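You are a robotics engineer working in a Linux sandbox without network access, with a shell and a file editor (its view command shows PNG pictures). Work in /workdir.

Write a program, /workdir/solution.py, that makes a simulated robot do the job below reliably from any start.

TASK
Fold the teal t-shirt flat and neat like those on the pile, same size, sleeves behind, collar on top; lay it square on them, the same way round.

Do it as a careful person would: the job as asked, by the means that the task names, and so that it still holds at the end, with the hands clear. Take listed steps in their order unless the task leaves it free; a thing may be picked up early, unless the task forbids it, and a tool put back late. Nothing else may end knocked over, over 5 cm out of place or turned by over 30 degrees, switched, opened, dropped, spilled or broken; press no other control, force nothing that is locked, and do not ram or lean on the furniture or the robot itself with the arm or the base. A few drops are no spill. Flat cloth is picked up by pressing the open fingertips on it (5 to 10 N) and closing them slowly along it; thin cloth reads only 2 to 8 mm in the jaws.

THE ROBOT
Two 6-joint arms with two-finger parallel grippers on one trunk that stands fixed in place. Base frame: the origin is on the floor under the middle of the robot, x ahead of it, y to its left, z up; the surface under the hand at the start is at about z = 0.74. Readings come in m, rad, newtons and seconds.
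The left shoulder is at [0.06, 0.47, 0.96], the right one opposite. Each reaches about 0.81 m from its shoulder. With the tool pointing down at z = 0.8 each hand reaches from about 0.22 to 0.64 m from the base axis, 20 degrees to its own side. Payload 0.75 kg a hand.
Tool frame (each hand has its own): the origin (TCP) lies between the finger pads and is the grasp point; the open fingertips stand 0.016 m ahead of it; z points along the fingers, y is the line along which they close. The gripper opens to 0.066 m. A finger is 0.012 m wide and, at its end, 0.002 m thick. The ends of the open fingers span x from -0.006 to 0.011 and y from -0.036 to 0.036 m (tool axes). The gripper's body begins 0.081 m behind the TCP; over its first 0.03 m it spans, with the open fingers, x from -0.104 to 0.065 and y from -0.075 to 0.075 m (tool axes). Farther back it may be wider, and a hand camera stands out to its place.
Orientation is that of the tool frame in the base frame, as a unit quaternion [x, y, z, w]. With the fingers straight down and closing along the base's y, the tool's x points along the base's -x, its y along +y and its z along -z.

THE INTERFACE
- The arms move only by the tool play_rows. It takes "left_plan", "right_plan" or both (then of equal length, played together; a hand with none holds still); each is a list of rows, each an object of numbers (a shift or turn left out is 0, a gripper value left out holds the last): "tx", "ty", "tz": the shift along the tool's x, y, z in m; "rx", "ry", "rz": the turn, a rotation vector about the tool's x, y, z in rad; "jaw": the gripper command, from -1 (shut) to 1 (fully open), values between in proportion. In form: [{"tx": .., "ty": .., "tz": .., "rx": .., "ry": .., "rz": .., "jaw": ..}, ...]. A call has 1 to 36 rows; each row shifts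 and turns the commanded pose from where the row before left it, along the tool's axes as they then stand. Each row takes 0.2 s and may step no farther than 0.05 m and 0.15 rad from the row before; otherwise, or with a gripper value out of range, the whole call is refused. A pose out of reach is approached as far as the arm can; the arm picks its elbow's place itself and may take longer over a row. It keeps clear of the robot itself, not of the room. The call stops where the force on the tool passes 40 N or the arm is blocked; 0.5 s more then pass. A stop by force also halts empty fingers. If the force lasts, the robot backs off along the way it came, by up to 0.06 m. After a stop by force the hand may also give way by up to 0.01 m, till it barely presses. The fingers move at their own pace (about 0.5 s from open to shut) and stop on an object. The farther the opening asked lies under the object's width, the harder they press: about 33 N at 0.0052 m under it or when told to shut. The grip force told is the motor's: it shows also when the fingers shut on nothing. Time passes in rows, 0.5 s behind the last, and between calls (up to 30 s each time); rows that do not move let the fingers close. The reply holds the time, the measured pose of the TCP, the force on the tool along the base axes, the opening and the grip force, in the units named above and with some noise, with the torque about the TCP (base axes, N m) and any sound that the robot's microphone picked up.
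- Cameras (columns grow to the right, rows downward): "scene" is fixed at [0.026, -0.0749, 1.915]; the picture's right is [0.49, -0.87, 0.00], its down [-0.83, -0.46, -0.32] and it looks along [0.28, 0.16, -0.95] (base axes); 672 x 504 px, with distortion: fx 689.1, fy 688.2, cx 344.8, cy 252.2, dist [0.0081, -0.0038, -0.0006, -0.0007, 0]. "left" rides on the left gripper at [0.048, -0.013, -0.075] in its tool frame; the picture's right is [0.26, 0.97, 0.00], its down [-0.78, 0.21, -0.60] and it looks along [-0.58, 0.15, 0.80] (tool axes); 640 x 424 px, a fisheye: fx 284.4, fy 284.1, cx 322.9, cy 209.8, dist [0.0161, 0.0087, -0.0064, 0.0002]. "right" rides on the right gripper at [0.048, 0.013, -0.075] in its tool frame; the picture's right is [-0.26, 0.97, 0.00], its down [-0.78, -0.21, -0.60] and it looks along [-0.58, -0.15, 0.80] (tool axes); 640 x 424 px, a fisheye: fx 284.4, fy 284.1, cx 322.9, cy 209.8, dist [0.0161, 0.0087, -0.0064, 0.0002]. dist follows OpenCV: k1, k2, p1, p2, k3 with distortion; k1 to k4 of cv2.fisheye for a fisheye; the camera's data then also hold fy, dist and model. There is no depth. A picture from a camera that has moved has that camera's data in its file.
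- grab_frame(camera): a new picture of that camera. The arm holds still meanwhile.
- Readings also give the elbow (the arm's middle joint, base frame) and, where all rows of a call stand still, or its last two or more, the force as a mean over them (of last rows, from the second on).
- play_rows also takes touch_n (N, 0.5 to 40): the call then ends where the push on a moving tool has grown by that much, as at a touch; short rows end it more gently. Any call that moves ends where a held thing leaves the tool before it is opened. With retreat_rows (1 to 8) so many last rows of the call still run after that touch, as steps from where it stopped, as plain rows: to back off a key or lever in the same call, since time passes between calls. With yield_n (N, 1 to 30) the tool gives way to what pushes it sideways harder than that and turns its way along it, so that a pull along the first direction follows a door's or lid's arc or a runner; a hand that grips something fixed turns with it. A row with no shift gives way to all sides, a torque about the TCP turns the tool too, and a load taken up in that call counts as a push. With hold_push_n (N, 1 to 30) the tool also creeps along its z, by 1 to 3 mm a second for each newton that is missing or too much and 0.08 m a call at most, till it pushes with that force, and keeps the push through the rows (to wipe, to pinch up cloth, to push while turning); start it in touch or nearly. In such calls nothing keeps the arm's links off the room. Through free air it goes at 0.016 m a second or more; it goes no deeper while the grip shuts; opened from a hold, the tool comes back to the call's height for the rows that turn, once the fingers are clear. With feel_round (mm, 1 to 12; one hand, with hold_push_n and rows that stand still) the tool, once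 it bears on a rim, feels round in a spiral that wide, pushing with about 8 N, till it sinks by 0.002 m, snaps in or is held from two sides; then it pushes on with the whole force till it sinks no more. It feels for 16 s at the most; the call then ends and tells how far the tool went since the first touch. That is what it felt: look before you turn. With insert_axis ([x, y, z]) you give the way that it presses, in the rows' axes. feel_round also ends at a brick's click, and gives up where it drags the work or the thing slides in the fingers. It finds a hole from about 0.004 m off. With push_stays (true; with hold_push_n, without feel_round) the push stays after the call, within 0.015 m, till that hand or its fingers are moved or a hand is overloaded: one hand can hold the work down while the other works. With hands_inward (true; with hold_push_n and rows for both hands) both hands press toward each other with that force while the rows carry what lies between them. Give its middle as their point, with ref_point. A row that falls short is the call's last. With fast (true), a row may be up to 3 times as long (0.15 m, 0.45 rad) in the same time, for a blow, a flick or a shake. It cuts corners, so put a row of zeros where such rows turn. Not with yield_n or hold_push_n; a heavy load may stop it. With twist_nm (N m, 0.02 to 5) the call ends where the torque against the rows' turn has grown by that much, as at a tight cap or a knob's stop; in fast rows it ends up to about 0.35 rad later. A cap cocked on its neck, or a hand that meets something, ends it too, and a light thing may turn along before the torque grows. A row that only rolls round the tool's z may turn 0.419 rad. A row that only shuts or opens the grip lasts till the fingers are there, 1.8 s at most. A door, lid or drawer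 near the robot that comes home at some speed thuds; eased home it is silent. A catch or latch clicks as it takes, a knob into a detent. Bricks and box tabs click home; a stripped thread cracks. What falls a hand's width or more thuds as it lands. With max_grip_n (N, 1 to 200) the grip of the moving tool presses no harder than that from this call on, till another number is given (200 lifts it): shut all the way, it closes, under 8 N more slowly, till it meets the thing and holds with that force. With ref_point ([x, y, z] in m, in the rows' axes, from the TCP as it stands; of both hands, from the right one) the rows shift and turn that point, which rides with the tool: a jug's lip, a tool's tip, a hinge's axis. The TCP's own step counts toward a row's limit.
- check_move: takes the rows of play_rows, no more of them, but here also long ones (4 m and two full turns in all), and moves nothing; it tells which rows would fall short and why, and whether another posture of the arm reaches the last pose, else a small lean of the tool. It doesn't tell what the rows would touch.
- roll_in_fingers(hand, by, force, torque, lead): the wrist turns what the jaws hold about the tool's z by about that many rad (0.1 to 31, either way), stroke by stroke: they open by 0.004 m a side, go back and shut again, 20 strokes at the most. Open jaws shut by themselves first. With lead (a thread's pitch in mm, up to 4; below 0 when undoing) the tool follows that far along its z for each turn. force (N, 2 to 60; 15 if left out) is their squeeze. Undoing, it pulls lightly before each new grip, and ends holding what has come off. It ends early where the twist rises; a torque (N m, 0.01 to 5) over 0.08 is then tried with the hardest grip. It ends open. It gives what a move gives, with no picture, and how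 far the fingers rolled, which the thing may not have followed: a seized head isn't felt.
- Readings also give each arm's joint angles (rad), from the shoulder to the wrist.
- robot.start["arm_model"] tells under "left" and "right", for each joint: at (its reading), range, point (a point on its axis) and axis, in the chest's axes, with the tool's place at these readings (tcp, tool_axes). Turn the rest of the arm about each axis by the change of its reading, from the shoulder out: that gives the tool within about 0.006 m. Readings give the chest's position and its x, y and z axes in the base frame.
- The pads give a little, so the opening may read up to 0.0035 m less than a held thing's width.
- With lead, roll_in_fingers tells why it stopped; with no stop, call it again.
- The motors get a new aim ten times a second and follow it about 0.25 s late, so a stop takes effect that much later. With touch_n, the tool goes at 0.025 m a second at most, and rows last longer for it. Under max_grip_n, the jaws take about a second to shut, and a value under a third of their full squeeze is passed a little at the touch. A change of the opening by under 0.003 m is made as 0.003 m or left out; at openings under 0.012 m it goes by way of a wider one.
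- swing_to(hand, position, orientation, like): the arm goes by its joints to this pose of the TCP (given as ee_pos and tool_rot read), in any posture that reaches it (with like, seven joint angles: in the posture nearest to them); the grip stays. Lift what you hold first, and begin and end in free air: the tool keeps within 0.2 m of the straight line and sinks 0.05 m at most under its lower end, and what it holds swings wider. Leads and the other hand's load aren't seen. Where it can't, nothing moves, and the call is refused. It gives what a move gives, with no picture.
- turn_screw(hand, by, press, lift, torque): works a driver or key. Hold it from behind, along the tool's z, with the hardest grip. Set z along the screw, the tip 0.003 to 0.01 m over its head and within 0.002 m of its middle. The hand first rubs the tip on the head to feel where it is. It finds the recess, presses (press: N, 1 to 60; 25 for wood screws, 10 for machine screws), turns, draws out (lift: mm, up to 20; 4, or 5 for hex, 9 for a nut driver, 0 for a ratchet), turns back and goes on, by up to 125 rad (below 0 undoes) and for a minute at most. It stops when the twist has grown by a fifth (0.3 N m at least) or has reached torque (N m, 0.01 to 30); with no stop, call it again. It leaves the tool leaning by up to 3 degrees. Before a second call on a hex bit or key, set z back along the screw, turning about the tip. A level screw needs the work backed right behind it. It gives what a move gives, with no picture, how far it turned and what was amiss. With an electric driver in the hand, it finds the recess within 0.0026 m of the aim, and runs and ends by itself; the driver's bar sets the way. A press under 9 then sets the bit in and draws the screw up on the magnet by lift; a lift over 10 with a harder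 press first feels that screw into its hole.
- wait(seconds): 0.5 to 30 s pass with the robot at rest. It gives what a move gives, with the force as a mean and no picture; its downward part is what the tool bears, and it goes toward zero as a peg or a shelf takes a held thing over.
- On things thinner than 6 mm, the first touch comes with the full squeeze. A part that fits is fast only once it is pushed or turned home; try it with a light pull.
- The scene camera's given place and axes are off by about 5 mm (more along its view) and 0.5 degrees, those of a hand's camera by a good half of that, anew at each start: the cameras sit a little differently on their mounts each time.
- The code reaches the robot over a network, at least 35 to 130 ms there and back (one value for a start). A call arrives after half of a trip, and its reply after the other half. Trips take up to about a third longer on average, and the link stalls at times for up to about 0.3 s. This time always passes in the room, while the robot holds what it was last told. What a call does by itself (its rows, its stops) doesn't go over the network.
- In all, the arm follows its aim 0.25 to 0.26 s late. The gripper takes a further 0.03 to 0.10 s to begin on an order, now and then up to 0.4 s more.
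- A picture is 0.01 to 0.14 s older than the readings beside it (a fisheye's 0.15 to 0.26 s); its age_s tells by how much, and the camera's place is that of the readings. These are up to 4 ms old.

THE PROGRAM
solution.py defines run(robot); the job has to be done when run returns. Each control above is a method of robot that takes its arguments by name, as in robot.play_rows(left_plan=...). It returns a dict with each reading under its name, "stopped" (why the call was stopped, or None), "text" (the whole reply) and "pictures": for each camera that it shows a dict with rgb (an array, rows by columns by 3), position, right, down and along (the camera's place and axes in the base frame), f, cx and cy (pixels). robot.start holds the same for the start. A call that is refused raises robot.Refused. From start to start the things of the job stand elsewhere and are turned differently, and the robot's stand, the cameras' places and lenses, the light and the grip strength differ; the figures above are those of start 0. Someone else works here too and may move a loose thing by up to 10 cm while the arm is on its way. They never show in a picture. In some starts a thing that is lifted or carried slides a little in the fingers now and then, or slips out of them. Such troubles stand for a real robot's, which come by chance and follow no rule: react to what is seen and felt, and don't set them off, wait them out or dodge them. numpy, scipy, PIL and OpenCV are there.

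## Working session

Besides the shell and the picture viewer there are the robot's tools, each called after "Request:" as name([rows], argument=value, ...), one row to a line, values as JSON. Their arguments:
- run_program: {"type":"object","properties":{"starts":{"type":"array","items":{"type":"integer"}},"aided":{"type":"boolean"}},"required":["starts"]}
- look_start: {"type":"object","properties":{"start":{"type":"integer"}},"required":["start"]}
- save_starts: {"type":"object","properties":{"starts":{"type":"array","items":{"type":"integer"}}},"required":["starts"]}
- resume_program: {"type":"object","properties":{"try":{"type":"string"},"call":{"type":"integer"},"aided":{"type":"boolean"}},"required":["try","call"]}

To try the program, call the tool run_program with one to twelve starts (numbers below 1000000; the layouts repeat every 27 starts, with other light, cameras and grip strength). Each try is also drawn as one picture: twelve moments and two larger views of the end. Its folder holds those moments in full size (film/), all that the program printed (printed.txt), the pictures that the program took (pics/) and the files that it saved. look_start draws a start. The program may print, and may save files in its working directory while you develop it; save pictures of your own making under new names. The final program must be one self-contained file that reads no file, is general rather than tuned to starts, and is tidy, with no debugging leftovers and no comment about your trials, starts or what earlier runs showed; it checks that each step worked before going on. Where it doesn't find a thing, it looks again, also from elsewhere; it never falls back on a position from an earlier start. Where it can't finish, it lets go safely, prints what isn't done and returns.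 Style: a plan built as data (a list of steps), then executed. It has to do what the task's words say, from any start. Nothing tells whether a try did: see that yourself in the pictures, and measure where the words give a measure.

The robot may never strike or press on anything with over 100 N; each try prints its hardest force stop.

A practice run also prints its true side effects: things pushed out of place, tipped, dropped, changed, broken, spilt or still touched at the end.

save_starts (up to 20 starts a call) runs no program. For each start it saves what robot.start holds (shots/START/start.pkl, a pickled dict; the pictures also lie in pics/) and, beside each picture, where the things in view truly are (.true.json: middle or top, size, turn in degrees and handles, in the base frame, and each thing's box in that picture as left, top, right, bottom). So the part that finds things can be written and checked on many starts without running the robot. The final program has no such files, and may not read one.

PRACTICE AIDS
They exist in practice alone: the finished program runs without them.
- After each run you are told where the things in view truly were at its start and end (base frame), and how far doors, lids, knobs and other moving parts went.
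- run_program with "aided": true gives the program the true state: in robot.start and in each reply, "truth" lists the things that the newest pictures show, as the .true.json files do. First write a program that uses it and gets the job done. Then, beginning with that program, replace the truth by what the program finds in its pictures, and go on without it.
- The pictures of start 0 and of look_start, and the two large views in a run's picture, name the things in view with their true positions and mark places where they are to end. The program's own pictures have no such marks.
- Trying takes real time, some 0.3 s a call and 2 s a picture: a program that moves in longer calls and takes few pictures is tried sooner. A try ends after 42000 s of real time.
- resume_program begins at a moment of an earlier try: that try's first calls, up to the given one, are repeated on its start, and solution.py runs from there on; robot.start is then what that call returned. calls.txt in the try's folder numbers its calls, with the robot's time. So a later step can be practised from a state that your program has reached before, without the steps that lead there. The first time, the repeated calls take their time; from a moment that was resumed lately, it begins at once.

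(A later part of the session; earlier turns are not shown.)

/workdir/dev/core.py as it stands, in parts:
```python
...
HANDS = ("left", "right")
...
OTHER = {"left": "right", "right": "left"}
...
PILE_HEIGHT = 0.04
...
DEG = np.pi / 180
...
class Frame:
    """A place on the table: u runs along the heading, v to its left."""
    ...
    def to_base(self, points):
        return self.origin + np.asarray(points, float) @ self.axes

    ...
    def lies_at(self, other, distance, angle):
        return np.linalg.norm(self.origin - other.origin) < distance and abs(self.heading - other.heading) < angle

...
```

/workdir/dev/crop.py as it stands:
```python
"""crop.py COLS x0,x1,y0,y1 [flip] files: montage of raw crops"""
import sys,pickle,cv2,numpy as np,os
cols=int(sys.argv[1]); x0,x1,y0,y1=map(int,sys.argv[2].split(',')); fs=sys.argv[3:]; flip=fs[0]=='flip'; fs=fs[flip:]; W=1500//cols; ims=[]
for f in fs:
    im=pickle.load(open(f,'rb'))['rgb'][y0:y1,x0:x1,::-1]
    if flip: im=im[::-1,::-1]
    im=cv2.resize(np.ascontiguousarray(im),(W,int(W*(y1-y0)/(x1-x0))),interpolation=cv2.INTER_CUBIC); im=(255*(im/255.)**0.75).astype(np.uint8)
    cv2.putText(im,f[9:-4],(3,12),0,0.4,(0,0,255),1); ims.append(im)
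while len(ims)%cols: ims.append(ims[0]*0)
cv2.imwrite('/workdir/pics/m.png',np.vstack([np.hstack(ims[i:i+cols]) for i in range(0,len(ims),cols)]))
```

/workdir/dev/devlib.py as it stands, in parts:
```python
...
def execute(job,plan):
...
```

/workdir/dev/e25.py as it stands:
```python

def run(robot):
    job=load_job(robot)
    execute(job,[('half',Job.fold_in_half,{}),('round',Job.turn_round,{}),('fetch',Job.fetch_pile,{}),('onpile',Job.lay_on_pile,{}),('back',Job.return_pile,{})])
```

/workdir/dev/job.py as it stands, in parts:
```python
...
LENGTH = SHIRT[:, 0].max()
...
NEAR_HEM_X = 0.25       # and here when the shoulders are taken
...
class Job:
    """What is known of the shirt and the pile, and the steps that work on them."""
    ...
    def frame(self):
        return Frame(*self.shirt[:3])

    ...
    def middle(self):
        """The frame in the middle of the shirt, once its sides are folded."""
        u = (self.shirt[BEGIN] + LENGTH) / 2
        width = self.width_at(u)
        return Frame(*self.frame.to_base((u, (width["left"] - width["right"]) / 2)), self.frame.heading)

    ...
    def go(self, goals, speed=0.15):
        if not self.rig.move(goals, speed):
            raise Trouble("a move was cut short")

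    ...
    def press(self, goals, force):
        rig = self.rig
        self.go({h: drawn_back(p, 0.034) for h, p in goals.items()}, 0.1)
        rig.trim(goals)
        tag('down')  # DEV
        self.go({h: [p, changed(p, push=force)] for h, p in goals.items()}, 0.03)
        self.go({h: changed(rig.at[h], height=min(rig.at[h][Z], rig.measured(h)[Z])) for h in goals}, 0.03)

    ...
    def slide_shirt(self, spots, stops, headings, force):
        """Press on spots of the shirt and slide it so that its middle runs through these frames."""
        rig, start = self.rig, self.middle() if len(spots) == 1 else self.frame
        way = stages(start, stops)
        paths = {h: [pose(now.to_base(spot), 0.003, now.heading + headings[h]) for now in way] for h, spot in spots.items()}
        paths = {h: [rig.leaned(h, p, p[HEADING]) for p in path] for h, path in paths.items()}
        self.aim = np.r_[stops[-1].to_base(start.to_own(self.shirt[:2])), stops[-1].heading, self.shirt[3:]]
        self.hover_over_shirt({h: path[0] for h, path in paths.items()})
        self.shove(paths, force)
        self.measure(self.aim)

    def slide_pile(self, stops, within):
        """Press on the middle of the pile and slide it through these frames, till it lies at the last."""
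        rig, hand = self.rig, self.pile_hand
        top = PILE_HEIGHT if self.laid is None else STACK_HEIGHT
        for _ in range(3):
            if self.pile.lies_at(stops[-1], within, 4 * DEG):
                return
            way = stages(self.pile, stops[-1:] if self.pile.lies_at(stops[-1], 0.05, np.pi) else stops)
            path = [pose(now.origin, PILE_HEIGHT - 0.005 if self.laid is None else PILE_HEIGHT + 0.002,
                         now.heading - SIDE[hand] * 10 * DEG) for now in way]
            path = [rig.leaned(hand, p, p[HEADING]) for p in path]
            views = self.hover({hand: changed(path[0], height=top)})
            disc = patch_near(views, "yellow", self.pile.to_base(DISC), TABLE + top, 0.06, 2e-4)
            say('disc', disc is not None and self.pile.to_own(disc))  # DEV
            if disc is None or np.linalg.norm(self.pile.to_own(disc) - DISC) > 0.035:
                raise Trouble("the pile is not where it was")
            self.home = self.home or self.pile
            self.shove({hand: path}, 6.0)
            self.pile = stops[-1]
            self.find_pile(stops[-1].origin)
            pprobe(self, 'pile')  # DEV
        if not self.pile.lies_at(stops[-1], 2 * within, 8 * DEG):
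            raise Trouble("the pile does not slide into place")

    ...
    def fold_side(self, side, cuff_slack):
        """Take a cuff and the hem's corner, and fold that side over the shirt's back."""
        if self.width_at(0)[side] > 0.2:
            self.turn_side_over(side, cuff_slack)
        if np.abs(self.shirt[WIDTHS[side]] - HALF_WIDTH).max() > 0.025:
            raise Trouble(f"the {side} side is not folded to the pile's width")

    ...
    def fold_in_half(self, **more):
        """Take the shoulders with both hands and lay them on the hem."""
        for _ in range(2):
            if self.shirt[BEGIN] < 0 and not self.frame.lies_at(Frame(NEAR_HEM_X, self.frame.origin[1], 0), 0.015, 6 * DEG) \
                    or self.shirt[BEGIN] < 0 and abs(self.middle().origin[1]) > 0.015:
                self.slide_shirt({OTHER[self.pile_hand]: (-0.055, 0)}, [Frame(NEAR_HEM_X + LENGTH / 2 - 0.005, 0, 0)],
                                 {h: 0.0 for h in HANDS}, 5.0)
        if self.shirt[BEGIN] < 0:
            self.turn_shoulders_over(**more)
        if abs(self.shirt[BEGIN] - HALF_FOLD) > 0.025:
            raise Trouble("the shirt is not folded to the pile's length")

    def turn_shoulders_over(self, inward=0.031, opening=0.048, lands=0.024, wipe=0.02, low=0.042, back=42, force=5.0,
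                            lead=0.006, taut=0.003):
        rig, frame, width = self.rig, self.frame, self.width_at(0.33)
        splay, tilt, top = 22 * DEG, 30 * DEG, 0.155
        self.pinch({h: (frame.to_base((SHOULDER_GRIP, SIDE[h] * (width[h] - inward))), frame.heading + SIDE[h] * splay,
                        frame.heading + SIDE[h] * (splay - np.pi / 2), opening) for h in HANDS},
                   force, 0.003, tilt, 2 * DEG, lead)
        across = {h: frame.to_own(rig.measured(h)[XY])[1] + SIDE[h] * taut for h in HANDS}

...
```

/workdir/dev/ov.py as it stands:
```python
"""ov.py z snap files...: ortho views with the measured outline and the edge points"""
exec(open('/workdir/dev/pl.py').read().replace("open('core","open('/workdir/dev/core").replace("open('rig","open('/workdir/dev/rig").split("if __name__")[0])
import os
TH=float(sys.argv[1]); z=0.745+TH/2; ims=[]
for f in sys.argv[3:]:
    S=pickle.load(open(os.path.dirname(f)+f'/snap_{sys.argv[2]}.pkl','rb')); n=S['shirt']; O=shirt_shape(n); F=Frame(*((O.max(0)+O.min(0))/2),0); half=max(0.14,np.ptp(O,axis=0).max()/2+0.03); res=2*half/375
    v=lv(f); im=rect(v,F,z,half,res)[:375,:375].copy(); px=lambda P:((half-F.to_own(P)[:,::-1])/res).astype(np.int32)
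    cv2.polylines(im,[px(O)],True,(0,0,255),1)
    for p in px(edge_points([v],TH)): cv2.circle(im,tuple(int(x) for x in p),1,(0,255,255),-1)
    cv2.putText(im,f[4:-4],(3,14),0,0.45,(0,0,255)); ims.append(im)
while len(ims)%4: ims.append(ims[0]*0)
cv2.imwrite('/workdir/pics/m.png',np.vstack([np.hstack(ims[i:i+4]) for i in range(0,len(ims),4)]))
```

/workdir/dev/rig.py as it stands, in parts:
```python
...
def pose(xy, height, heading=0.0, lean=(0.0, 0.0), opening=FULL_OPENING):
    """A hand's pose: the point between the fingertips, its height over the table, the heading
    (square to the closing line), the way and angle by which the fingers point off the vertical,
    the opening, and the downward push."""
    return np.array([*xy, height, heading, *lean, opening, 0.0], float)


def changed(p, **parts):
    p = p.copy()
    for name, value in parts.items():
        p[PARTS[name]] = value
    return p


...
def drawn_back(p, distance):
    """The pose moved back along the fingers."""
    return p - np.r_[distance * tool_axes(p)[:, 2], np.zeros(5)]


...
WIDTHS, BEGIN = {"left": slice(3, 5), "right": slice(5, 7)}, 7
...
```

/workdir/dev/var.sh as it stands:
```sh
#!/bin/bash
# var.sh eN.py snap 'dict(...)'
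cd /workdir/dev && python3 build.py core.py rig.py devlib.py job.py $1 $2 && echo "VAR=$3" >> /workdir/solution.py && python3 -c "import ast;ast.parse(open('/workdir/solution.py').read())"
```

```bash
cd /workdir/runs && grep -B1 "passed its limit" */log.txt | cut -c1-230 | tail -40; echo; for d in 02*_start* 03*_start*; do awk '/===== (fetch|back|aside)/{f=1;print FILENAME, $0} /===== (onpile|half|round|flap|near)/{f=0} f&&/^(down|slide|shove)/{print}' $d/log.txt | cut -c1-170; done | tail -90
```

```text
011_start26/log.txt-         t=11/6 l xy=[0.299 0.298] h=-1.3 a=[ 0. -0. -0.] d=[-0.7 -1.8  8.7] F=[-2.1, 3.0, 6.0] w=30.0 g=0
011_start26/log.txt:     | stopped in row 4 (left hand): the force on the tool passed its limit at 42 N (the readings are from after the stop); the commanded pose is now the measured one
--
011_start26/log.txt-         t=20/11 l xy=[0.447 0.32 ] h=-0.1 a=[-59.  10. -18.] d=[-2.6 -0.5  9.9] F=[-5.8, 1.2, 7.6] w=29.1 g=0
011_start26/log.txt:     | stopped in row 3 (left hand): the force on the tool passed its limit at 44 N (the readings are from after the stop); the commanded pose is now the measured one
--
011_start26/log.txt-         t=32/18 l xy=[0.6   0.352] h=1.2 a=[ 1. 10.  0.] d=[ 0.2  1.8 16.2] F=[-0.4, 0.2, 7.5] w=30.2 g=0
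011_start26/log.txt:     | stopped in row 4 (left hand): the force on the tool passed its limit at 40 N (the readings are from after the stop); the commanded pose is now the measured one
--
011_start26/log.txt-         t=45/25 l xy=[0.688 0.298] h=2.2 a=[-14.  31.  -8.] d=[ 8.4 -2.2 27.2] F=[-3.6, -0.2, 4.5] w=30.0 g=0
011_start26/log.txt:     | stopped in row 4 (left hand): the force on the tool passed its limit at 40 N (the readings are from after the stop); the commanded pose is now the measured one
--
011_start7/log.txt-         t=11/6 l xy=[0.298 0.296] h=0.0 a=[ 0. -0. -0.] d=[-1.6 -4.  10. ] F=[-2.8, 1.8, 3.1] w=29.6 g=0
011_start7/log.txt:     | stopped in row 4 (left hand): the force on the tool passed its limit at 40 N (the readings are from after the stop); the commanded pose is now the measured one
--
011_start7/log.txt-         t=42/26 l xy=[0.686 0.296] h=2.8 a=[-15.  30.  -8.] d=[ 5.6 -4.4 22.8] F=[-5.7, 1.4, 4.8] w=29.6 g=0
011_start7/log.txt:     | stopped in row 5 (left hand): the force on the tool passed its limit at 40 N (the readings are from after the stop); the commanded pose is now the measured one
--
029_start4/log.txt-close    t=273/1203 r xy=[ 0.292 -0.   ] h=0.4 a=[-90.   8.  18.] d=[-7.2  2.6  1.8] F=[1.0, 0.5, 4.0] w=1.5 g=32
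029_start4/log.txt:     | stopped in row 6 (left hand): the force on the tool passed its limit at 54 N (the readings are from after the stop); the commanded pose is now the measured one
--
036_start18/log.txt-down     t=317/417 r xy=[ 0.328 -0.323] h=38.8 a=[17.  0.  0.] d=[-0.3  1.2  3.8] F=[0.8, 0.7, 0.9] w=65.9 g=0
036_start18/log.txt:     | stopped in row 8 (right hand): the force on the tool passed its limit at 40 N (the readings are from after the stop); the commanded pose is now the measured one

down     t=293/1444 r xy=[ 0.451 -0.296] h=33.8 a=[24. -1.  1.] d=[-2.5  3.3 -1.7] F=[0.8, -0.4, 9.2] w=64.6 g=0
slide    t=296/1451 r xy=[ 0.376 -0.101] h=34.4 a=[14. -0. -0.] d=[ 5.8 -6.  -1.2] F=[-2.9, -5.9, 7.4] w=64.4 g=0
029_start0/log.txt ===== back 0 {}
down     t=361/1943 r xy=[ 0.376 -0.101] h=48.8 a=[15.  0.  1.] d=[0.7 2.6 1.8] F=[-0.1, -1.8, 12.8] w=63.4 g=0
down     t=362/1969 r xy=[ 0.376 -0.101] h=48.8 a=[15.  0.  1.] d=[0.3 2.9 1.8] F=[-0.8, -0.6, 12.5] w=63.4 g=0
slide    t=365/2070 r xy=[ 0.449 -0.284] h=49.2 a=[25. -0.  1.] d=[-4.5 15.4  2.2] F=[2.9, 5.9, 8.5] w=65.4 g=0
029_start1/log.txt ===== fetch 0 {}
down     t=279/1445 r xy=[ 0.438 -0.391] h=35.6 a=[-21.  -0.   1.] d=[ 1.1  3.9 -2.4] F=[3.2, 0.3, 9.1] w=65.9 g=0
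down     t=280/1446 r xy=[ 0.439 -0.392] h=35.2 a=[-21.  -0.   1.] d=[ 1.5  3.2 -0.4] F=[1.8, -0.6, 13.7] w=65.9 g=0
slide    t=285/1457 r xy=[ 0.38  -0.102] h=34.9 a=[14.  0. -0.] d=[10.4 -7.  -0.7] F=[-1.7, -8.4, 11.6] w=65.6 g=0
029_start1/log.txt ===== back 0 {}
down     t=347/2138 r xy=[ 0.379 -0.102] h=50.1 a=[14.  0.  0.] d=[1.4 1.5 3.1] F=[0.8, 1.0, 18.9] w=65.9 g=0
down     t=348/2151 r xy=[ 0.379 -0.101] h=50.1 a=[14.  0.  0.] d=[1.7 1.9 3.1] F=[0.6, 1.0, 20.5] w=65.9 g=0
slide    t=353/2218 r xy=[ 0.441 -0.38 ] h=51.0 a=[-20.   1.   1.] d=[ 3.2 15.4  4. ] F=[2.2, 6.2, 13.1] w=65.3 g=0
029_start12/log.txt ===== fetch 0 {}
down     t=294/1488 r xy=[ 0.505 -0.29 ] h=35.5 a=[-20.  -1.   1.] d=[-1.3  3.6 -2.5] F=[2.8, 1.0, 7.0] w=64.6 g=0
down     t=295/1490 r xy=[ 0.505 -0.29 ] h=33.3 a=[-20.  -1.   1.] d=[-1.5  3.5 -2.2] F=[0.9, 0.6, 10.2] w=64.8 g=0
slide    t=300/1500 r xy=[ 0.378 -0.099] h=35.6 a=[14.  0. -0.] d=[ 8.1 -4.   0.1] F=[-2.0, -4.0, 8.3] w=64.2 g=0
029_start12/log.txt ===== back 0 {}
down     t=366/1990 r xy=[ 0.377 -0.094] h=48.9 a=[16.  0.  0.] d=[1.6 4.1 1.9] F=[1.6, 2.3, 14.7] w=65.9 g=0
down     t=367/2015 r xy=[ 0.377 -0.094] h=48.9 a=[16.  0.  0.] d=[1.6 4.1 1.9] F=[-0.7, -0.4, 15.4] w=65.9 g=0
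slide    t=372/2149 r xy=[ 0.501 -0.272] h=48.0 a=[-19.  -1.   1.] d=[-5.6 21.6  1. ] F=[-5.9, 2.0, 12.6] w=65.2 g=0
029_start14/log.txt ===== fetch 0 {}
down     t=284/1394 r xy=[ 0.499 -0.249] h=33.4 a=[34. -1.  0.] d=[-4.3  1.5 -4.6] F=[3.3, 0.1, 7.6] w=64.8 g=0
down     t=284/1396 r xy=[ 0.498 -0.249] h=31.9 a=[34. -1.  0.] d=[-4.8  1.5 -1.5] F=[-0.7, -0.7, 14.9] w=64.6 g=0
slide    t=288/1403 r xy=[ 0.376 -0.101] h=32.9 a=[14. -0. -0.] d=[ 6.  -6.3 -0.5] F=[-4.6, -9.4, 18.7] w=64.4 g=0
029_start14/log.txt ===== back 0 {}
down     t=352/1892 r xy=[ 0.375 -0.103] h=49.2 a=[17. -0.  0.] d=[-1.9  0.3  2.2] F=[-1.1, 0.3, 12.8] w=64.2 g=0
down     t=353/1915 r xy=[ 0.375 -0.104] h=48.3 a=[17. -0.  0.] d=[-1.9 -0.2  1.3] F=[-0.1, -1.0, 13.2] w=64.2 g=0
slide    t=357/2024 r xy=[ 0.493 -0.233] h=48.9 a=[35. -1.  1.] d=[-9.6 17.9  1.9] F=[-7.7, 1.1, 12.8] w=64.0 g=0
029_start18/log.txt ===== fetch 0 {}
down     t=290/1452 r xy=[ 0.324 -0.321] h=35.6 a=[17. -1.  0.] d=[-4.6  3.4 -2.4] F=[0.9, 0.9, 6.5] w=65.9 g=0
down     t=291/1454 r xy=[ 0.324 -0.321] h=34.3 a=[17. -1.  0.] d=[-4.7  3.  -1.2] F=[-1.2, 0.1, 10.8] w=65.9 g=0
slide    t=297/1464 r xy=[ 0.37  -0.096] h=34.0 a=[15. -0. -0.] d=[ 0.1 -1.  -1.6] F=[-3.9, -6.5, 10.7] w=65.5 g=0
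029_start18/log.txt ===== back 0 {}
down     t=362/1917 r xy=[ 0.371 -0.098] h=48.1 a=[16. -0.  0.] d=[-2.   1.7  1.1] F=[-0.3, -1.5, 12.8] w=65.9 g=0
down     t=363/1941 r xy=[ 0.371 -0.097] h=48.6 a=[16. -0.  0.] d=[-1.5  2.2  1.6] F=[0.0, -1.3, 12.2] w=65.9 g=0
slide    t=366/2063 r xy=[ 0.329 -0.317] h=49.2 a=[18. -0.  1.] d=[0.1 6.8 2.2] F=[3.7, 5.5, 5.9] w=65.9 g=0
029_start21/log.txt ===== fetch 0 {}
down     t=279/1422 r xy=[ 0.467 -0.411] h=36.0 a=[-14.  -0.   0.] d=[ 0.2  3.3 -2. ] F=[3.5, 0.5, 5.1] w=63.4 g=0
down     t=280/1423 r xy=[ 0.467 -0.411] h=34.4 a=[-14.  -0.   0.] d=[-0.3  3.2 -1.7] F=[1.3, 1.1, 8.6] w=63.6 g=0
slide    t=286/1433 r xy=[ 0.377 -0.102] h=32.7 a=[14. -0. -1.] d=[ 6.9 -7.2 -3.4] F=[-2.0, -5.7, 6.1] w=65.6 g=0
029_start21/log.txt ===== back 0 {}
down     t=419/2193 r xy=[ 0.378 -0.099] h=48.1 a=[13.  0.  0.] d=[1.7 2.5 1.1] F=[2.6, 3.1, 12.4] w=64.0 g=0
down     t=420/2203 r xy=[ 0.378 -0.099] h=48.1 a=[13.  0.  0.] d=[1.7 2.5 1.1] F=[2.7, 3.1, 12.0] w=63.8 g=0
slide    t=425/2273 r xy=[ 0.466 -0.392] h=48.6 a=[-13.   0.   1.] d=[-0.4 21.5  1.6] F=[-5.7, 5.9, 17.4] w=65.0 g=0
029_start22/log.txt ===== fetch 0 {}
down     t=288/1429 r xy=[ 0.402 -0.406] h=32.9 a=[52. -1.  0.] d=[-2.8  3.  -5.1] F=[1.4, 0.3, 5.0] w=66.1 g=0
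down     t=289/1431 r xy=[ 0.402 -0.405] h=30.2 a=[51. -0.  0.] d=[-2.6  3.3 -2.7] F=[0.4, 1.8, 9.8] w=65.9 g=0
slide    t=294/1440 r xy=[ 0.378 -0.102] h=32.5 a=[14.  0. -0.] d=[ 7.8 -6.8 -0.4] F=[-3.3, -8.5, 12.7] w=65.2 g=0
029_start22/log.txt ===== back 0 {}
down     t=360/1922 r xy=[ 0.375 -0.104] h=48.4 a=[16.  0.  0.] d=[1.  3.3 1.4] F=[-0.2, 1.7, 14.9] w=64.3 g=0
down     t=361/1946 r xy=[ 0.375 -0.104] h=47.9 a=[16.  0.  0.] d=[0.5 2.7 0.9] F=[1.2, 1.5, 13.2] w=64.3 g=0
slide    t=366/2120 r xy=[ 0.404 -0.398] h=46.1 a=[52. -0.  1.] d=[-0.6 10.9 -0.9] F=[3.9, 4.6, 6.9] w=64.3 g=0
029_start26/log.txt ===== fetch 0 {}
down     t=297/1508 r xy=[ 0.339 -0.522] h=35.0 a=[-0. -0.  1.] d=[-1.9  4.1 -3. ] F=[0.3, 0.1, 5.2] w=65.9 g=0
down     t=298/1510 r xy=[ 0.339 -0.522] h=33.5 a=[-0. -1.  1.] d=[-2.6  4.2 -1.4] F=[-0.5, 0.1, 12.2] w=65.9 g=0
slide    t=305/1523 r xy=[ 0.375 -0.101] h=33.2 a=[14. -0. -1.] d=[ 5.3 -6.1 -1.8] F=[-1.8, -4.3, 6.1] w=65.5 g=0
029_start3/log.txt ===== fetch 0 {}
down     t=316/1482 r xy=[ 0.395 -0.214] h=42.9 a=[9. 3. 2.] d=[4.1 7.8 4.9] F=[0.2, 0.5, 3.3] w=64.5 g=0
down     t=317/1482 r xy=[ 0.394 -0.215] h=42.1 a=[9. 3. 2.] d=[3.3 7.2 4.1] F=[1.0, 0.4, 1.6] w=64.5 g=0
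slide    t=321/1486 r xy=[ 0.373 -0.088] h=42.1 a=[15.  2.  2.] d=[2.7 7.4 4.1] F=[-3.4, -3.8, 0.8] w=64.5 g=0
029_start3/log.txt ===== back 0 {}
down     t=384/1947 r xy=[ 0.395 -0.2  ] h=53.6 a=[9. 3. 2.] d=[ 4.4 10.3  6.6] F=[1.8, 1.8, 3.7] w=64.0 g=0
down     t=385/1970 r xy=[ 0.395 -0.2  ] h=53.6 a=[9. 3. 2.] d=[ 4.4 10.3  6.6] F=[1.9, 0.4, 4.6] w=64.0 g=0
slide    t=387/2028 r xy=[ 0.395 -0.211] h=53.7 a=[10.  3.  2.] d=[ 4.3 11.2  6.7] F=[4.2, 4.8, -0.5] w=64.0 g=0
029_start7/log.txt ===== fetch 0 {}
down     t=319/1542 r xy=[ 0.41 -0.48] h=34.1 a=[43. -0.  0.] d=[ 0.6  1.4 -3.9] F=[0.1, 0.2, 7.8] w=64.6 g=0
down     t=320/1543 r xy=[ 0.41 -0.48] h=31.7 a=[43. -0.  0.] d=[ 0.5  1.4 -2.3] F=[-1.9, -0.3, 15.2] w=64.3 g=0
slide    t=327/1557 r xy=[ 0.381 -0.104] h=32.7 a=[14.  0. -1.] d=[11.3 -9.4 -1.4] F=[-2.1, -6.5, 11.9] w=63.9 g=0
029_start7/log.txt ===== back 0 {}
down     t=392/2037 r xy=[ 0.376 -0.104] h=46.6 a=[17.  0. -0.] d=[ 3.5 -1.1 -0.4] F=[-2.5, -2.8, 14.5] w=66.0 g=0
down     t=393/2059 r xy=[ 0.376 -0.104] h=46.6 a=[17.  0. -0.] d=[ 3.5 -1.1  0. ] F=[0.7, -0.6, 14.7] w=66.0 g=0
slide    t=400/2199 r xy=[ 0.414 -0.472] h=47.5 a=[44.  0.  1.] d=[4.2 9.5 0.8] F=[-3.7, 3.2, 11.6] w=66.0 g=0
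029_start9/log.txt ===== fetch 0 {}
down     t=283/1418 r xy=[ 0.594 -0.263] h=34.5 a=[39. -1.  1.] d=[-2.7  2.5 -3.5] F=[-6.9, -2.1, 12.8] w=63.6 g=0
down     t=284/1419 r xy=[ 0.595 -0.263] h=34.5 a=[39. -1.  1.] d=[-2.5  2.6  0. ] F=[-4.4, -2.6, 15.4] w=63.6 g=0
slide    t=289/1429 r xy=[ 0.377 -0.1  ] h=35.7 a=[15. -0.  0.] d=[ 6.8 -4.6  1.2] F=[4.7, 2.3, 0.6] w=64.0 g=0
029_start9/log.txt ===== back 0 {}
down     t=351/1855 r xy=[ 0.375 -0.1  ] h=49.9 a=[13. -0.  1.] d=[0.5 1.5 2.9] F=[2.0, 2.2, 13.2] w=63.6 g=0
down     t=352/1881 r xy=[ 0.375 -0.1  ] h=49.0 a=[13. -0.  0.] d=[0.3 1.2 2. ] F=[2.6, 1.7, 14.3] w=63.6 g=0
slide    t=357/2066 r xy=[ 0.586 -0.238] h=50.3 a=[42. -1.  2.] d=[-10.9  27.7   3.3] F=[-9.3, 2.9, 16.3] w=64.8 g=0
032_start18/log.txt ===== fetch 0 {}
down     t=318/432 r xy=[ 0.326 -0.326] h=33.7 a=[17. -0. -0.] d=[-2.6 -1.4 -4.3] F=[1.4, 1.2, 1.5] w=65.9 g=0
down     t=319/434 r xy=[ 0.326 -0.326] h=32.1 a=[17. -0. -0.] d=[-2.8 -2.  -1.6] F=[-2.5, -2.3, 17.6] w=65.9 g=0
slide    t=326/444 r xy=[0.393 0.026] h=33.1 a=[ 5.  8. -0.] d=[15.1 -9.6 -0.7] F=[-3.0, -11.4, 15.0] w=65.1 g=0
036_start18/log.txt ===== fetch 0 {}
down     t=317/417 r xy=[ 0.328 -0.323] h=38.8 a=[17.  0.  0.] d=[-0.3  1.2  3.8] F=[0.8, 0.7, 0.9] w=65.9 g=0
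down     t=318/419 r xy=[ 0.328 -0.323] h=42.2 a=[17. -0. -0.] d=[ 0.  -0.1 -0.6] F=[0.6, 0.5, -4.4] w=65.9 g=0
down     t=318/420 r xy=[ 0.329 -0.323] h=42.9 a=[17. -0. -0.] d=[1.2 0.5 0.1] F=[0.2, 0.0, -4.1] w=65.9 g=0
```

```bash
cd /workdir/dev && cp job.py job_v7.py && python3 - <<'E'
s=open('job.py').read()
def rep(a,b):
    global s
    assert s.count(a)==1,(a,s.count(a)); s=s.replace(a,b)
rep("""        self.go({h: [p, changed(p, push=force)] for h, p in goals.items()}, 0.03)
""","""        self.go({h: drawn_back(p, 0.008) for h, p in goals.items()}, 0.05)
        self.go({h: [p, changed(p, push=force)] for h, p in goals.items()}, 0.013)
""")
rep("""        paths = {h: [pose(now.to_base(spot), 0.003, now.heading + headings[h]) for now in way] for h, spot in spots.items()}
""","""        height = 0.006 if self.shirt[BEGIN] > 0 else 0.003
        paths = {h: [pose(now.to_base(spot), height, now.heading + headings[h]) for now in way] for h, spot in spots.items()}
""")
rep("PILE_HEIGHT - 0.005 if self.laid is None else PILE_HEIGHT + 0.002,","PILE_HEIGHT + (-0.003 if self.laid is None else 0.008),")
rep("lands=0.024","lands=0.013")
rep("""        for _ in range(2):
            if self.shirt[BEGIN] < 0 and not self.frame.lies_at(Frame(NEAR_HEM_X, self.frame.origin[1], 0), 0.015, 6 * DEG) \\
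                    or self.shirt[BEGIN] < 0 and abs(self.middle().origin[1]) > 0.015:
                self.slide_shirt({OTHER[self.pile_hand]: (-0.055, 0)}, [Frame(NEAR_HEM_X + LENGTH / 2 - 0.005, 0, 0)],
                                 {h: 0.0 for h in HANDS}, 5.0)
        if self.shirt[BEGIN] < 0:
            self.turn_shoulders_over(**more)
""","""        if self.shirt[BEGIN] < 0:
            hand, goal = OTHER[self.pile_hand], Frame(NEAR_HEM_X + LENGTH / 2 - 0.005, 0, 0)
            for _ in range(2):
                if not self.middle().lies_at(goal, 0.018, 6 * DEG):
                    self.slide_shirt({hand: (-0.055, 0)}, [goal], {hand: 0.0}, 5.0)
            self.turn_shoulders_over(**more)
""")
open('job.py','w').write(s)
E
cat > e26.py <<'E'

def run(robot):
    job=Job(robot)
    def side(job,first): job.fold_side(job.pile_hand if first else OTHER[job.pile_hand], 0.016 if first else 0.010)
    execute(job,[('survey',Job.survey,{}),('room',Job.make_room,{}),('slide',Job.straighten,{}),('flap1',side,dict(first=True)),('flap2',side,dict(first=False)),('half',Job.fold_in_half,{}),
      ('round',Job.turn_round,{}),('fetch',Job.fetch_pile,{}),('onpile',Job.lay_on_pile,{}),('back',Job.return_pile,{})])
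E
./var.sh e25.py ../runs/018_start18/snap_flap2.pkl None
```

```text
(no output)
```

Request:
resume_program(try="018_start18", call=144, aided=true)

```text
start 18: the program ran to its end; ended at 252 s after 35 calls; force stops 0; side effects: none; picture: runs/037_start18/film.png
truly, at the start (base frame, m): teal t-shirt middle [0.399, 0.023, 0.742], its own corners (two of the hem, then the upper outer ends) [[0.234, -0.133, 0.742], [0.202, 0.135, 0.745], [0.46, 0.242, 0.743], [0.511, -0.174, 0.743]], the middle of its top edge [0.558, 0.043, 0.742], 100% lying open; folded teal t-shirt middle [0.328, -0.321, 0.77], turned -83.0 degrees; folded teal t-shirt middle [0.328, -0.326, 0.75], turned -86.0 degrees
truly, at the end (base frame, m): teal t-shirt middle [0.484, -0.049, 0.748], its own corners (two of the hem, then the upper outer ends) [[0.314, -0.042, 0.755], [0.332, 0.013, 0.758], [0.554, -0.104, 0.759], [0.582, -0.026, 0.747]], the middle of its top edge [0.628, -0.071, 0.755], 50% lying open; folded teal t-shirt middle [0.328, -0.321, 0.77], turned -83.0 degrees; folded teal t-shirt middle [0.328, -0.326, 0.75], turned -86.0 degrees
TROUBLE half the cloth slipped from a hand
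```

```bash
cd /workdir/runs && cat 037_start18/log.txt | cut -c1-200; grep -E "^(found|aim|hover|down|close|over)" 036_start18/log.txt | head -24 | cut -c1-200; ls 037_start18
```

```text
===== half 0 {}
over     t=203/3 l xy=[0.417 0.018] h=89.5 a=[ 1.  0. -0.] d=[-2.4 -0.3  1.5] F=[-5.8, 8.4, 0.2] w=65.5 g=0
hover 147 149 154 [-6.2  0.3]
over     t=205/6 l xy=[0.419 0.019] h=37.0 a=[1. 0. 0.] d=[-0.7 -0.   0. ] F=[0.5, -1.5, 1.7] w=65.5 g=0
down     t=206/9 l xy=[0.42 0.02] h=8.2 a=[ 1. -0.  0.] d=[ 0.4  1.6 -2.8] F=[-1.2, 2.0, 2.1] w=65.5 g=0
down     t=208/23 l xy=[0.421 0.018] h=3.5 a=[ 1.  0. -0.] d=[ 1.7 -0.1  0.5] F=[-2.8, 3.8, 13.2] w=65.5 g=0
down     t=209/29 l xy=[0.421 0.018] h=3.5 a=[ 1.  0. -0.] d=[ 1.7 -0.1  0.5] F=[-2.7, 2.5, 12.6] w=65.5 g=0
shove    t=211/40 l xy=[0.38  0.008] h=3.2 a=[ 1. -0.  0.] d=[11.1  7.6  0.2] F=[6.1, -5.9, 3.6] w=65.5 g=0
shove    t=212/54 l xy=[ 0.37  -0.001] h=5.1 a=[0. 0. 0.] d=[ 1.4 -0.6  2.1] F=[2.8, -5.7, -0.7] w=65.5 g=0
up       t=214/61 l xy=[0.371 0.003] h=110.7 a=[ 0. -0.  0.] d=[ 2.5  3.2 -2.3] F=[1.3, -1.8, -2.9] w=65.5 g=0
look     t=217/63 l xy=[0.445 0.116] h=220.4 a=[-80.   0.   0.] d=[3.7 4.4 0.4] F=[5.1, -4.5, -0.4] w=65.5 g=0
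look     t=217/63 r xy=[ 0.318 -0.434] h=196.7 a=[30. -1.  1.] d=[-2.3  5.7 -3.3] F=[3.0, 0.3, -0.4] w=65.9 g=0
look     t=222/66 r xy=[ 0.439 -0.132] h=218.8 a=[80. -0.  0.] d=[-1.6  0.3 -1.2] F=[-6.3, -5.4, -2.5] w=65.9 g=0
look     t=222/66 l xy=[0.322 0.443] h=196.6 a=[-30.  -0.  -1.] d=[ 2.1  2.9 -3.4] F=[4.5, -0.7, 0.0] w=65.5 g=0
look     t=226/70 l xy=[0.321 0.443] h=195.8 a=[-30.  -0.  -1.] d=[ 0.8  3.1 -4.2] F=[5.4, -1.1, 0.7] w=65.5 g=0
look     t=226/70 r xy=[ 0.319 -0.438] h=198.9 a=[30. -1.  1.] d=[-0.7  2.  -1.1] F=[3.9, -0.1, 0.1] w=65.9 g=0
found (0.252,-0.015,0.8) [ 83.  88.  64.  58. -10.] 341 399 stray 0
over     t=230/73 l xy=[0.571 0.102] h=76.4 a=[-67.  10. -30.] d=[-0.5  3.5  1. ] F=[-6.7, 4.1, 1.5] w=65.5 g=0
over     t=230/73 r xy=[ 0.568 -0.09 ] h=74.2 a=[69. 11. 35.] d=[-4.1  3.7  2.5] F=[-6.4, -3.5, 1.1] w=65.9 g=0
hover 121 134 193 [-10.7  -2.8]
aim left [-4.7 -1. ]
aim right [-5.8 -2.3]
over     t=234/77 l xy=[0.576 0.072] h=31.1 a=[-67.  10. -29.] d=[ 0.1  0.5 -1.4] F=[-7.5, 5.0, 2.2] w=47.7 g=0
over     t=234/77 r xy=[ 0.576 -0.065] h=29.9 a=[69. 10. 32.] d=[-0.6  1.1 -1.5] F=[-7.9, -5.0, 2.5] w=47.7 g=0
down     t=235/80 l xy=[0.582 0.057] h=9.0 a=[-67.  10. -28.] d=[ 1.8 -1.6 -0.9] F=[-8.2, 5.3, 2.7] w=47.7 g=0
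down     t=235/80 r xy=[ 0.584 -0.054] h=9.0 a=[69. 10. 31.] d=[ 2.9 -1.6 -0.7] F=[-9.3, -4.7, 1.5] w=47.7 g=0
down     t=237/94 l xy=[0.584 0.054] h=1.9 a=[-66.  10. -28.] d=[ 2.6 -1.  -1.1] F=[3.7, -1.2, 4.0] w=47.7 g=0
down     t=237/94 r xy=[ 0.585 -0.051] h=2.6 a=[68. 10. 31.] d=[ 2.9 -1.9 -0.4] F=[-7.6, -5.3, 9.8] w=48.1 g=0
down     t=238/100 l xy=[0.584 0.054] h=1.9 a=[-66.  10. -28.] d=[ 2.6 -1.   0. ] F=[-7.9, 5.4, 8.7] w=47.7 g=0
down     t=238/100 r xy=[ 0.584 -0.051] h=1.3 a=[68. 10. 31.] d=[ 2.4 -2.2 -1.4] F=[-8.0, -5.2, 9.8] w=48.1 g=1
close    t=240/117 l xy=[0.561 0.047] h=2.3 a=[-66.  11. -28.] d=[7.  3.3 1.2] F=[8.9, -4.9, 3.1] w=1.5 g=0
close    t=240/117 r xy=[ 0.562 -0.046] h=2.3 a=[68. 11. 31.] d=[ 8.3 -7.9  0.5] F=[9.0, 5.1, 4.2] w=1.9 g=32
lift     t=242/135 l xy=[0.566 0.048] h=155.7 a=[-80.   9. -29.] d=[ 2.1 -2.   0.7] F=[9.2, -6.3, -0.8] w=0.0 g=26
lift     t=242/135 r xy=[ 0.569 -0.051] h=149.0 a=[82.  8. 29.] d=[ 3.7 -2.7 -6. ] F=[6.6, 4.0, -2.1] w=1.1 g=33
lift     t=245/152 l xy=[0.557 0.046] h=-0.7 a=[-67.  10. -28.] d=[ 3.5  2.4 -1.8] F=[-7.2, 8.0, 12.0] w=0.0 g=26
lift     t=245/152 r xy=[ 0.565 -0.043] h=3.9 a=[68. 11. 31.] d=[11.3 -5.6  2.1] F=[1.8, -1.6, 12.8] w=1.1 g=33
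TROUBLE the cloth slipped from a hand
lift     t=246/163 l xy=[0.557 0.046] h=-0.3 a=[-66.  10. -28.] d=[ 3.   2.3 -5.4] F=[2.1, -0.6, -1.5] w=0.0 g=26
lift     t=246/163 r xy=[ 0.562 -0.043] h=4.6 a=[68. 11. 31.] d=[ 8.4 -5.5 -1.1] F=[8.6, 4.6, 0.4] w=1.1 g=33
lift     t=247/173 l xy=[0.553 0.042] h=0.8 a=[-67.   9. -28.] d=[-0.9 -1.9 -4.3] F=[5.9, -4.7, -3.3] w=30.0 g=0
lift     t=247/173 r xy=[ 0.559 -0.039] h=6.0 a=[69. 10. 31.] d=[ 5.2 -1.1  0.2] F=[3.9, 2.8, 0.1] w=29.6 g=0
up       t=249/183 l xy=[0.546 0.06 ] h=110.0 a=[-67.  10. -28.] d=[-1.  -3.3 -5.1] F=[7.7, -5.9, -2.5] w=30.0 g=0
up       t=249/183 r xy=[ 0.549 -0.062] h=108.6 a=[69. 10. 31.] d=[ 2.4 -1.8 -7.2] F=[7.6, 5.5, -2.6] w=30.0 g=0
up       t=252/187 l xy=[0.317 0.437] h=196.1 a=[-30.  -0.  -1.] d=[-3.3 -2.6 -3.9] F=[5.0, -0.5, 0.0] w=64.0 g=0
up       t=252/187 r xy=[ 0.32  -0.438] h=196.9 a=[30.  0.  0.] d=[ 0.5  2.  -3.1] F=[4.1, -0.3, 0.4] w=64.0 g=0
over     t=203/3 l xy=[0.417 0.018] h=89.5 a=[ 1.  0. -0.] d=[-2.4 -0.3  1.5] F=[-5.8, 8.4, 0.2] w=65.5 g=0
hover 147 150 155 [-6.2  0.3]
over     t=205/6 l xy=[0.419 0.019] h=36.5 a=[1. 0. 0.] d=[-0.8  0.1 -0.5] F=[0.5, -1.5, 1.7] w=65.5 g=0
down     t=207/15 l xy=[0.42  0.019] h=3.0 a=[1. 0. 0.] d=[ 1.   0.8 -0. ] F=[1.7, -1.3, 12.2] w=65.5 g=0
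down     t=208/23 l xy=[0.42  0.019] h=3.0 a=[1. 0. 0.] d=[1.  0.8 0. ] F=[0.3, -0.7, 12.9] w=65.5 g=0
found (0.252,-0.014,0.7) [ 83.  93.  64.  54. -10.] 366 406 stray 0
over     t=229/68 l xy=[0.574 0.105] h=74.9 a=[-67.  10. -30.] d=[ 2.4  0.8 -0.6] F=[-6.8, 3.5, 0.9] w=65.5 g=0
over     t=229/68 r xy=[ 0.566 -0.085] h=71.4 a=[69. 11. 36.] d=[-5.2  4.9  1. ] F=[-6.3, -3.8, 1.9] w=65.9 g=0
hover 145 131 191 [-4.2 -3.3]
aim left [-2.5  1.1]
aim right [-3.7 -2.2]
over     t=233/72 l xy=[0.577 0.08 ] h=30.9 a=[-67.  10. -29.] d=[-1.   1.6 -1.5] F=[-8.0, 5.1, 1.9] w=47.7 g=0
over     t=233/72 r xy=[ 0.578 -0.061] h=29.3 a=[69. 11. 35.] d=[ 0.3  1.5 -1.2] F=[-7.7, -4.0, 3.2] w=47.7 g=0
down     t=235/81 l xy=[0.583 0.064] h=1.6 a=[-67.  10. -28.] d=[-0.8  1.4 -1.4] F=[-4.8, 3.7, 6.6] w=47.7 g=0
down     t=235/81 r xy=[ 0.587 -0.048] h=0.8 a=[68. 11. 34.] d=[ 2.6 -4.4 -2.2] F=[-6.6, -5.0, 9.8] w=47.7 g=0
down     t=236/88 l xy=[0.584 0.063] h=1.2 a=[-67.  10. -28.] d=[ 0.7  0.3 -0.4] F=[-1.0, 1.1, 7.8] w=47.7 g=0
down     t=236/88 r xy=[ 0.587 -0.047] h=1.3 a=[68. 11. 34.] d=[ 3.5 -3.9  0.5] F=[-8.3, -5.0, 9.5] w=48.1 g=0
close    t=238/106 l xy=[0.562 0.056] h=2.9 a=[-67.  10. -28.] d=[6.  5.2 2.1] F=[10.0, -4.8, 1.1] w=3.0 g=4
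close    t=238/106 r xy=[ 0.565 -0.042] h=3.0 a=[68. 12. 34.] d=[ 9.6 -9.7  3. ] F=[7.4, 2.9, 3.4] w=3.0 g=9
found (0.675,0.003,-178.5) [ 60.  68.  80.  97. 183.] 232 270 stray 0
over     t=269/210 l xy=[0.405 0.008] h=89.7 a=[-203.    1.   -0.] d=[ 0.  -1.5  1.7] F=[-6.1, 8.5, 0.6] w=65.5 g=0
hover 113 109 156 [-5.3 -1.3]
over     t=272/214 l xy=[0.405 0.011] h=37.3 a=[-203.    0.    0.] d=[-0.2  1.3  0.3] F=[0.6, -0.8, 2.1] w=65.5 g=0
down     t=274/236 l xy=[0.406 0.008] h=6.2 a=[-203.    0.   -1.] d=[ 0.7 -1.1  3.2] F=[-0.4, 0.6, 17.0] w=65.5 g=0
calls.txt
film
film.png
log.txt
pics
printed.txt
solution.py
v001_over_left.pkl
v002_look_left.pkl
v003_look_right.pkl
v004_look_scene.pkl
v005_over_left.pkl
v006_over_right.pkl
```

View /workdir/runs/037_start18/film.png

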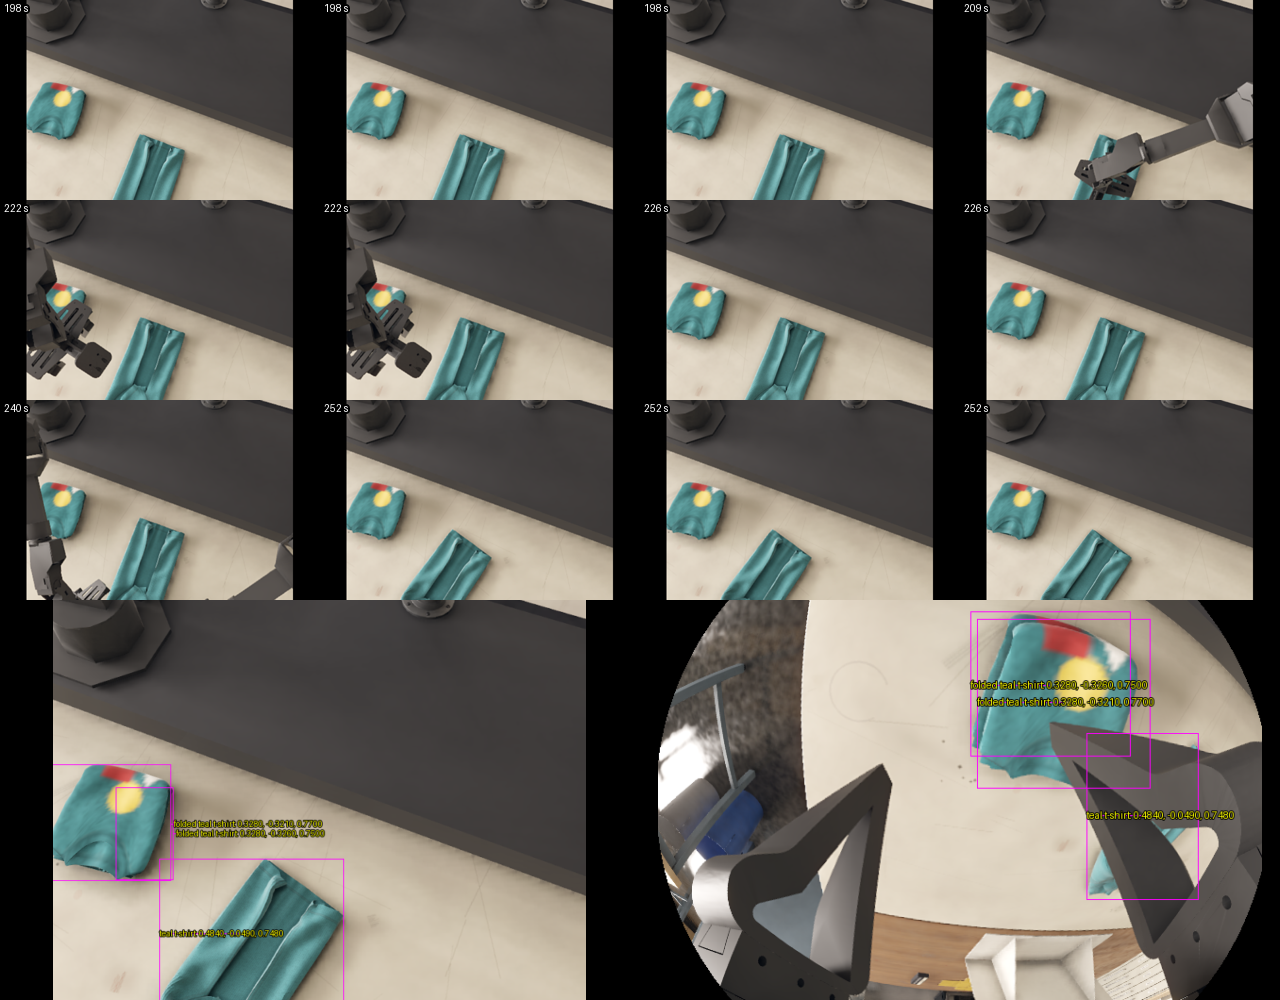

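```bash
cd /workdir/runs && cat ov.py; cat vm.py; cat crop.py
```

```text
cat: ov.py: No such file or directory
cat: vm.py: No such file or directory
cat: crop.py: No such file or directory
```

```bash
cd /workdir/dev && ls; cat ov.py; cat vm.py; cat crop.py; cat endv.py
```

```text
bias.py
build.py
calib.py
calib2.py
calib3.py
calib4.py
core.py
core_old.py
core_v2.py
cover.py
crop.py
devlib.py
e1.py
e10.py
e11.py
e12.py
e13.py
e14.py
e15.py
e16.py
e17.py
e18.py
e19.py
e2.py
e20.py
e21.py
e22.py
e23.py
e24.py
e25.py
e26.py
e3.py
e4.py
e5.py
e6.py
e7.py
e8.py
e9.py
edge.py
endv.py
fric.py
fric2.py
fric3.py
fric4.py
fric5.py
geo.py
job.py
job_old.py
job_v2.py
job_v3.py
job_v4.py
job_v5.py
job_v6.py
job_v7.py
kfit.py
lay.py
lib0.py
mont.py
ov.py
pl.py
pl2.py
rig.py
rig_old.py
rig_v2.py
rig_v5.py
t1.py
t2.py
tv.sh
var.sh
vm.py
"""ov.py z snap files...: ortho views with the measured outline and the edge points"""
exec(open('/workdir/dev/pl.py').read().replace("open('core","open('/workdir/dev/core").replace("open('rig","open('/workdir/dev/rig").split("if __name__")[0])
import os
TH=float(sys.argv[1]); z=0.745+TH/2; ims=[]
for f in sys.argv[3:]:
    S=pickle.load(open(os.path.dirname(f)+f'/snap_{sys.argv[2]}.pkl','rb')); n=S['shirt']; O=shirt_shape(n); F=Frame(*((O.max(0)+O.min(0))/2),0); half=max(0.14,np.ptp(O,axis=0).max()/2+0.03); res=2*half/375
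    v=lv(f); im=rect(v,F,z,half,res)[:375,:375].copy(); px=lambda P:((half-F.to_own(P)[:,::-1])/res).astype(np.int32)
    cv2.polylines(im,[px(O)],True,(0,0,255),1)
    for p in px(edge_points([v],TH)): cv2.circle(im,tuple(int(x) for x in p),1,(0,255,255),-1)
    cv2.putText(im,f[4:-4],(3,14),0,0.45,(0,0,255)); ims.append(im)
while len(ims)%4: ims.append(ims[0]*0)
cv2.imwrite('/workdir/pics/m.png',np.vstack([np.hstack(ims[i:i+4]) for i in range(0,len(ims),4)]))
"""vm.py COLS [crop=x0,x1,y0,y1] files: montage of saved views; scene views are drawn top-down"""
import sys,pickle,cv2,numpy as np,os
sys.path.insert(0,'/workdir/dev')
from core import View
cols=int(sys.argv[1]); fs=sys.argv[2:]; crop=(0.17,0.72,-0.3,0.3); z=0.745; W=1500//cols
while '=' in fs[0]:
    k,v=fs.pop(0).split('=')
    if k=='crop': crop=tuple(map(float,v.split(',')))
    if k=='z': z=float(v)
    if k=='w': W=int(v)
ims=[]
for f in fs:
    orth=f.endswith(':o'); f=f[:-2] if orth else f
    raw=f.endswith(':r'); f=f[:-2] if raw else f
    if f.endswith('.png'): im=cv2.imread(f); im=cv2.resize(im,(W,int(im.shape[0]*W/im.shape[1])),interpolation=cv2.INTER_AREA)
    else:
        v=View.__new__(View); v.__dict__=pickle.load(open(f,'rb'))
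        if (v.name=='scene' or orth) and not raw:
            res=(crop[3]-crop[2])/W; X,Y=np.meshgrid(np.arange(crop[1],crop[0],-res),crop[3]-np.arange(W)*res,indexing='ij')
            m=v.pixels(np.stack([X,Y,X*0+z],-1)).astype(np.float32); im=cv2.remap(v.rgb[:,:,::-1].copy(),m[...,0],m[...,1],cv2.INTER_CUBIC)
            for k in np.arange(-1,1,0.1):
                r=int((crop[1]-k)/res); c=int((crop[3]-k)/res)
                cv2.line(im,(0,r),(8,r),(0,0,255)); cv2.putText(im,'%.1f'%k,(9,r+4),0,0.35,(0,0,255)); cv2.line(im,(c,im.shape[0]-8),(c,im.shape[0]),(0,0,255)); cv2.putText(im,'%.1f'%k,(c-10,im.shape[0]-10),0,0.35,(0,0,255))
        else: im=cv2.resize(v.rgb[:,:,::-1],(W,int(v.rgb.shape[0]*W/v.rgb.shape[1])),interpolation=cv2.INTER_AREA)
    im=np.ascontiguousarray(im); cv2.putText(im,os.path.dirname(f).split('/')[-1][4:]+' '+os.path.basename(f)[:-4],(5,14),0,0.45,(0,0,255),1); ims.append(im)
while len(ims)%cols: ims.append(ims[0]*0)
rows=[]
for i in range(0,len(ims),cols):
    h=max(x.shape[0] for x in ims[i:i+cols]); rows.append(np.hstack([np.pad(x,((0,h-x.shape[0]),(0,0),(0,0))) for x in ims[i:i+cols]]))
cv2.imwrite('/workdir/pics/m.png',np.vstack(rows))
"""crop.py COLS x0,x1,y0,y1 [flip] files: montage of raw crops"""
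import sys,pickle,cv2,numpy as np,os
cols=int(sys.argv[1]); x0,x1,y0,y1=map(int,sys.argv[2].split(',')); fs=sys.argv[3:]; flip=fs[0]=='flip'; fs=fs[flip:]; W=1500//cols; ims=[]
for f in fs:
    im=pickle.load(open(f,'rb'))['rgb'][y0:y1,x0:x1,::-1]
    if flip: im=im[::-1,::-1]
    im=cv2.resize(np.ascontiguousarray(im),(W,int(W*(y1-y0)/(x1-x0))),interpolation=cv2.INTER_CUBIC); im=(255*(im/255.)**0.75).astype(np.uint8)
    cv2.putText(im,f[9:-4],(3,12),0,0.4,(0,0,255),1); ims.append(im)
while len(ims)%cols: ims.append(ims[0]*0)
cv2.imwrite('/workdir/pics/m.png',np.vstack([np.hstack(ims[i:i+cols]) for i in range(0,len(ims),cols)]))
"""endv.py which dirs: top views of the end in the true pile frame (which: indices like 012)"""
exec(open('/workdir/dev/pl.py').read().replace("open('core","open('/workdir/dev/core").replace("open('rig","open('/workdir/dev/rig").split("if __name__")[0])
ims=[]; N=6
for d in sys.argv[2:]:
    l=[x for x in open(d+'/log.txt') if x.startswith('PPROBE laid')]
    if not l: continue
    x,y,a=eval(l[-1].split()[2]); F=Frame(x,y,np.radians(a)); fs=sorted(glob.glob(d+'/v*_end_right.pkl'))[-3:] or sorted(glob.glob(d+'/v*_mid_right.pkl'))[-3:]
    for k in sys.argv[1]:
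        im=rect(lv(fs[int(k)]),F,0.797,res=0.00085)[:294,:294].copy(); P=((0.125-FOLDED[:,::-1])/0.00085).astype(np.int32); cv2.polylines(im,[P],True,(0,0,255),1); cv2.putText(im,d.split('/')[-1],(3,14),0,0.5,(0,0,255)); ims.append(im)
while len(ims)%N: ims.append(ims[0]*0)
cv2.imwrite('/workdir/pics/e.png',np.vstack([np.hstack(ims[i:i+N]) for i in range(0,len(ims),N)]))
```

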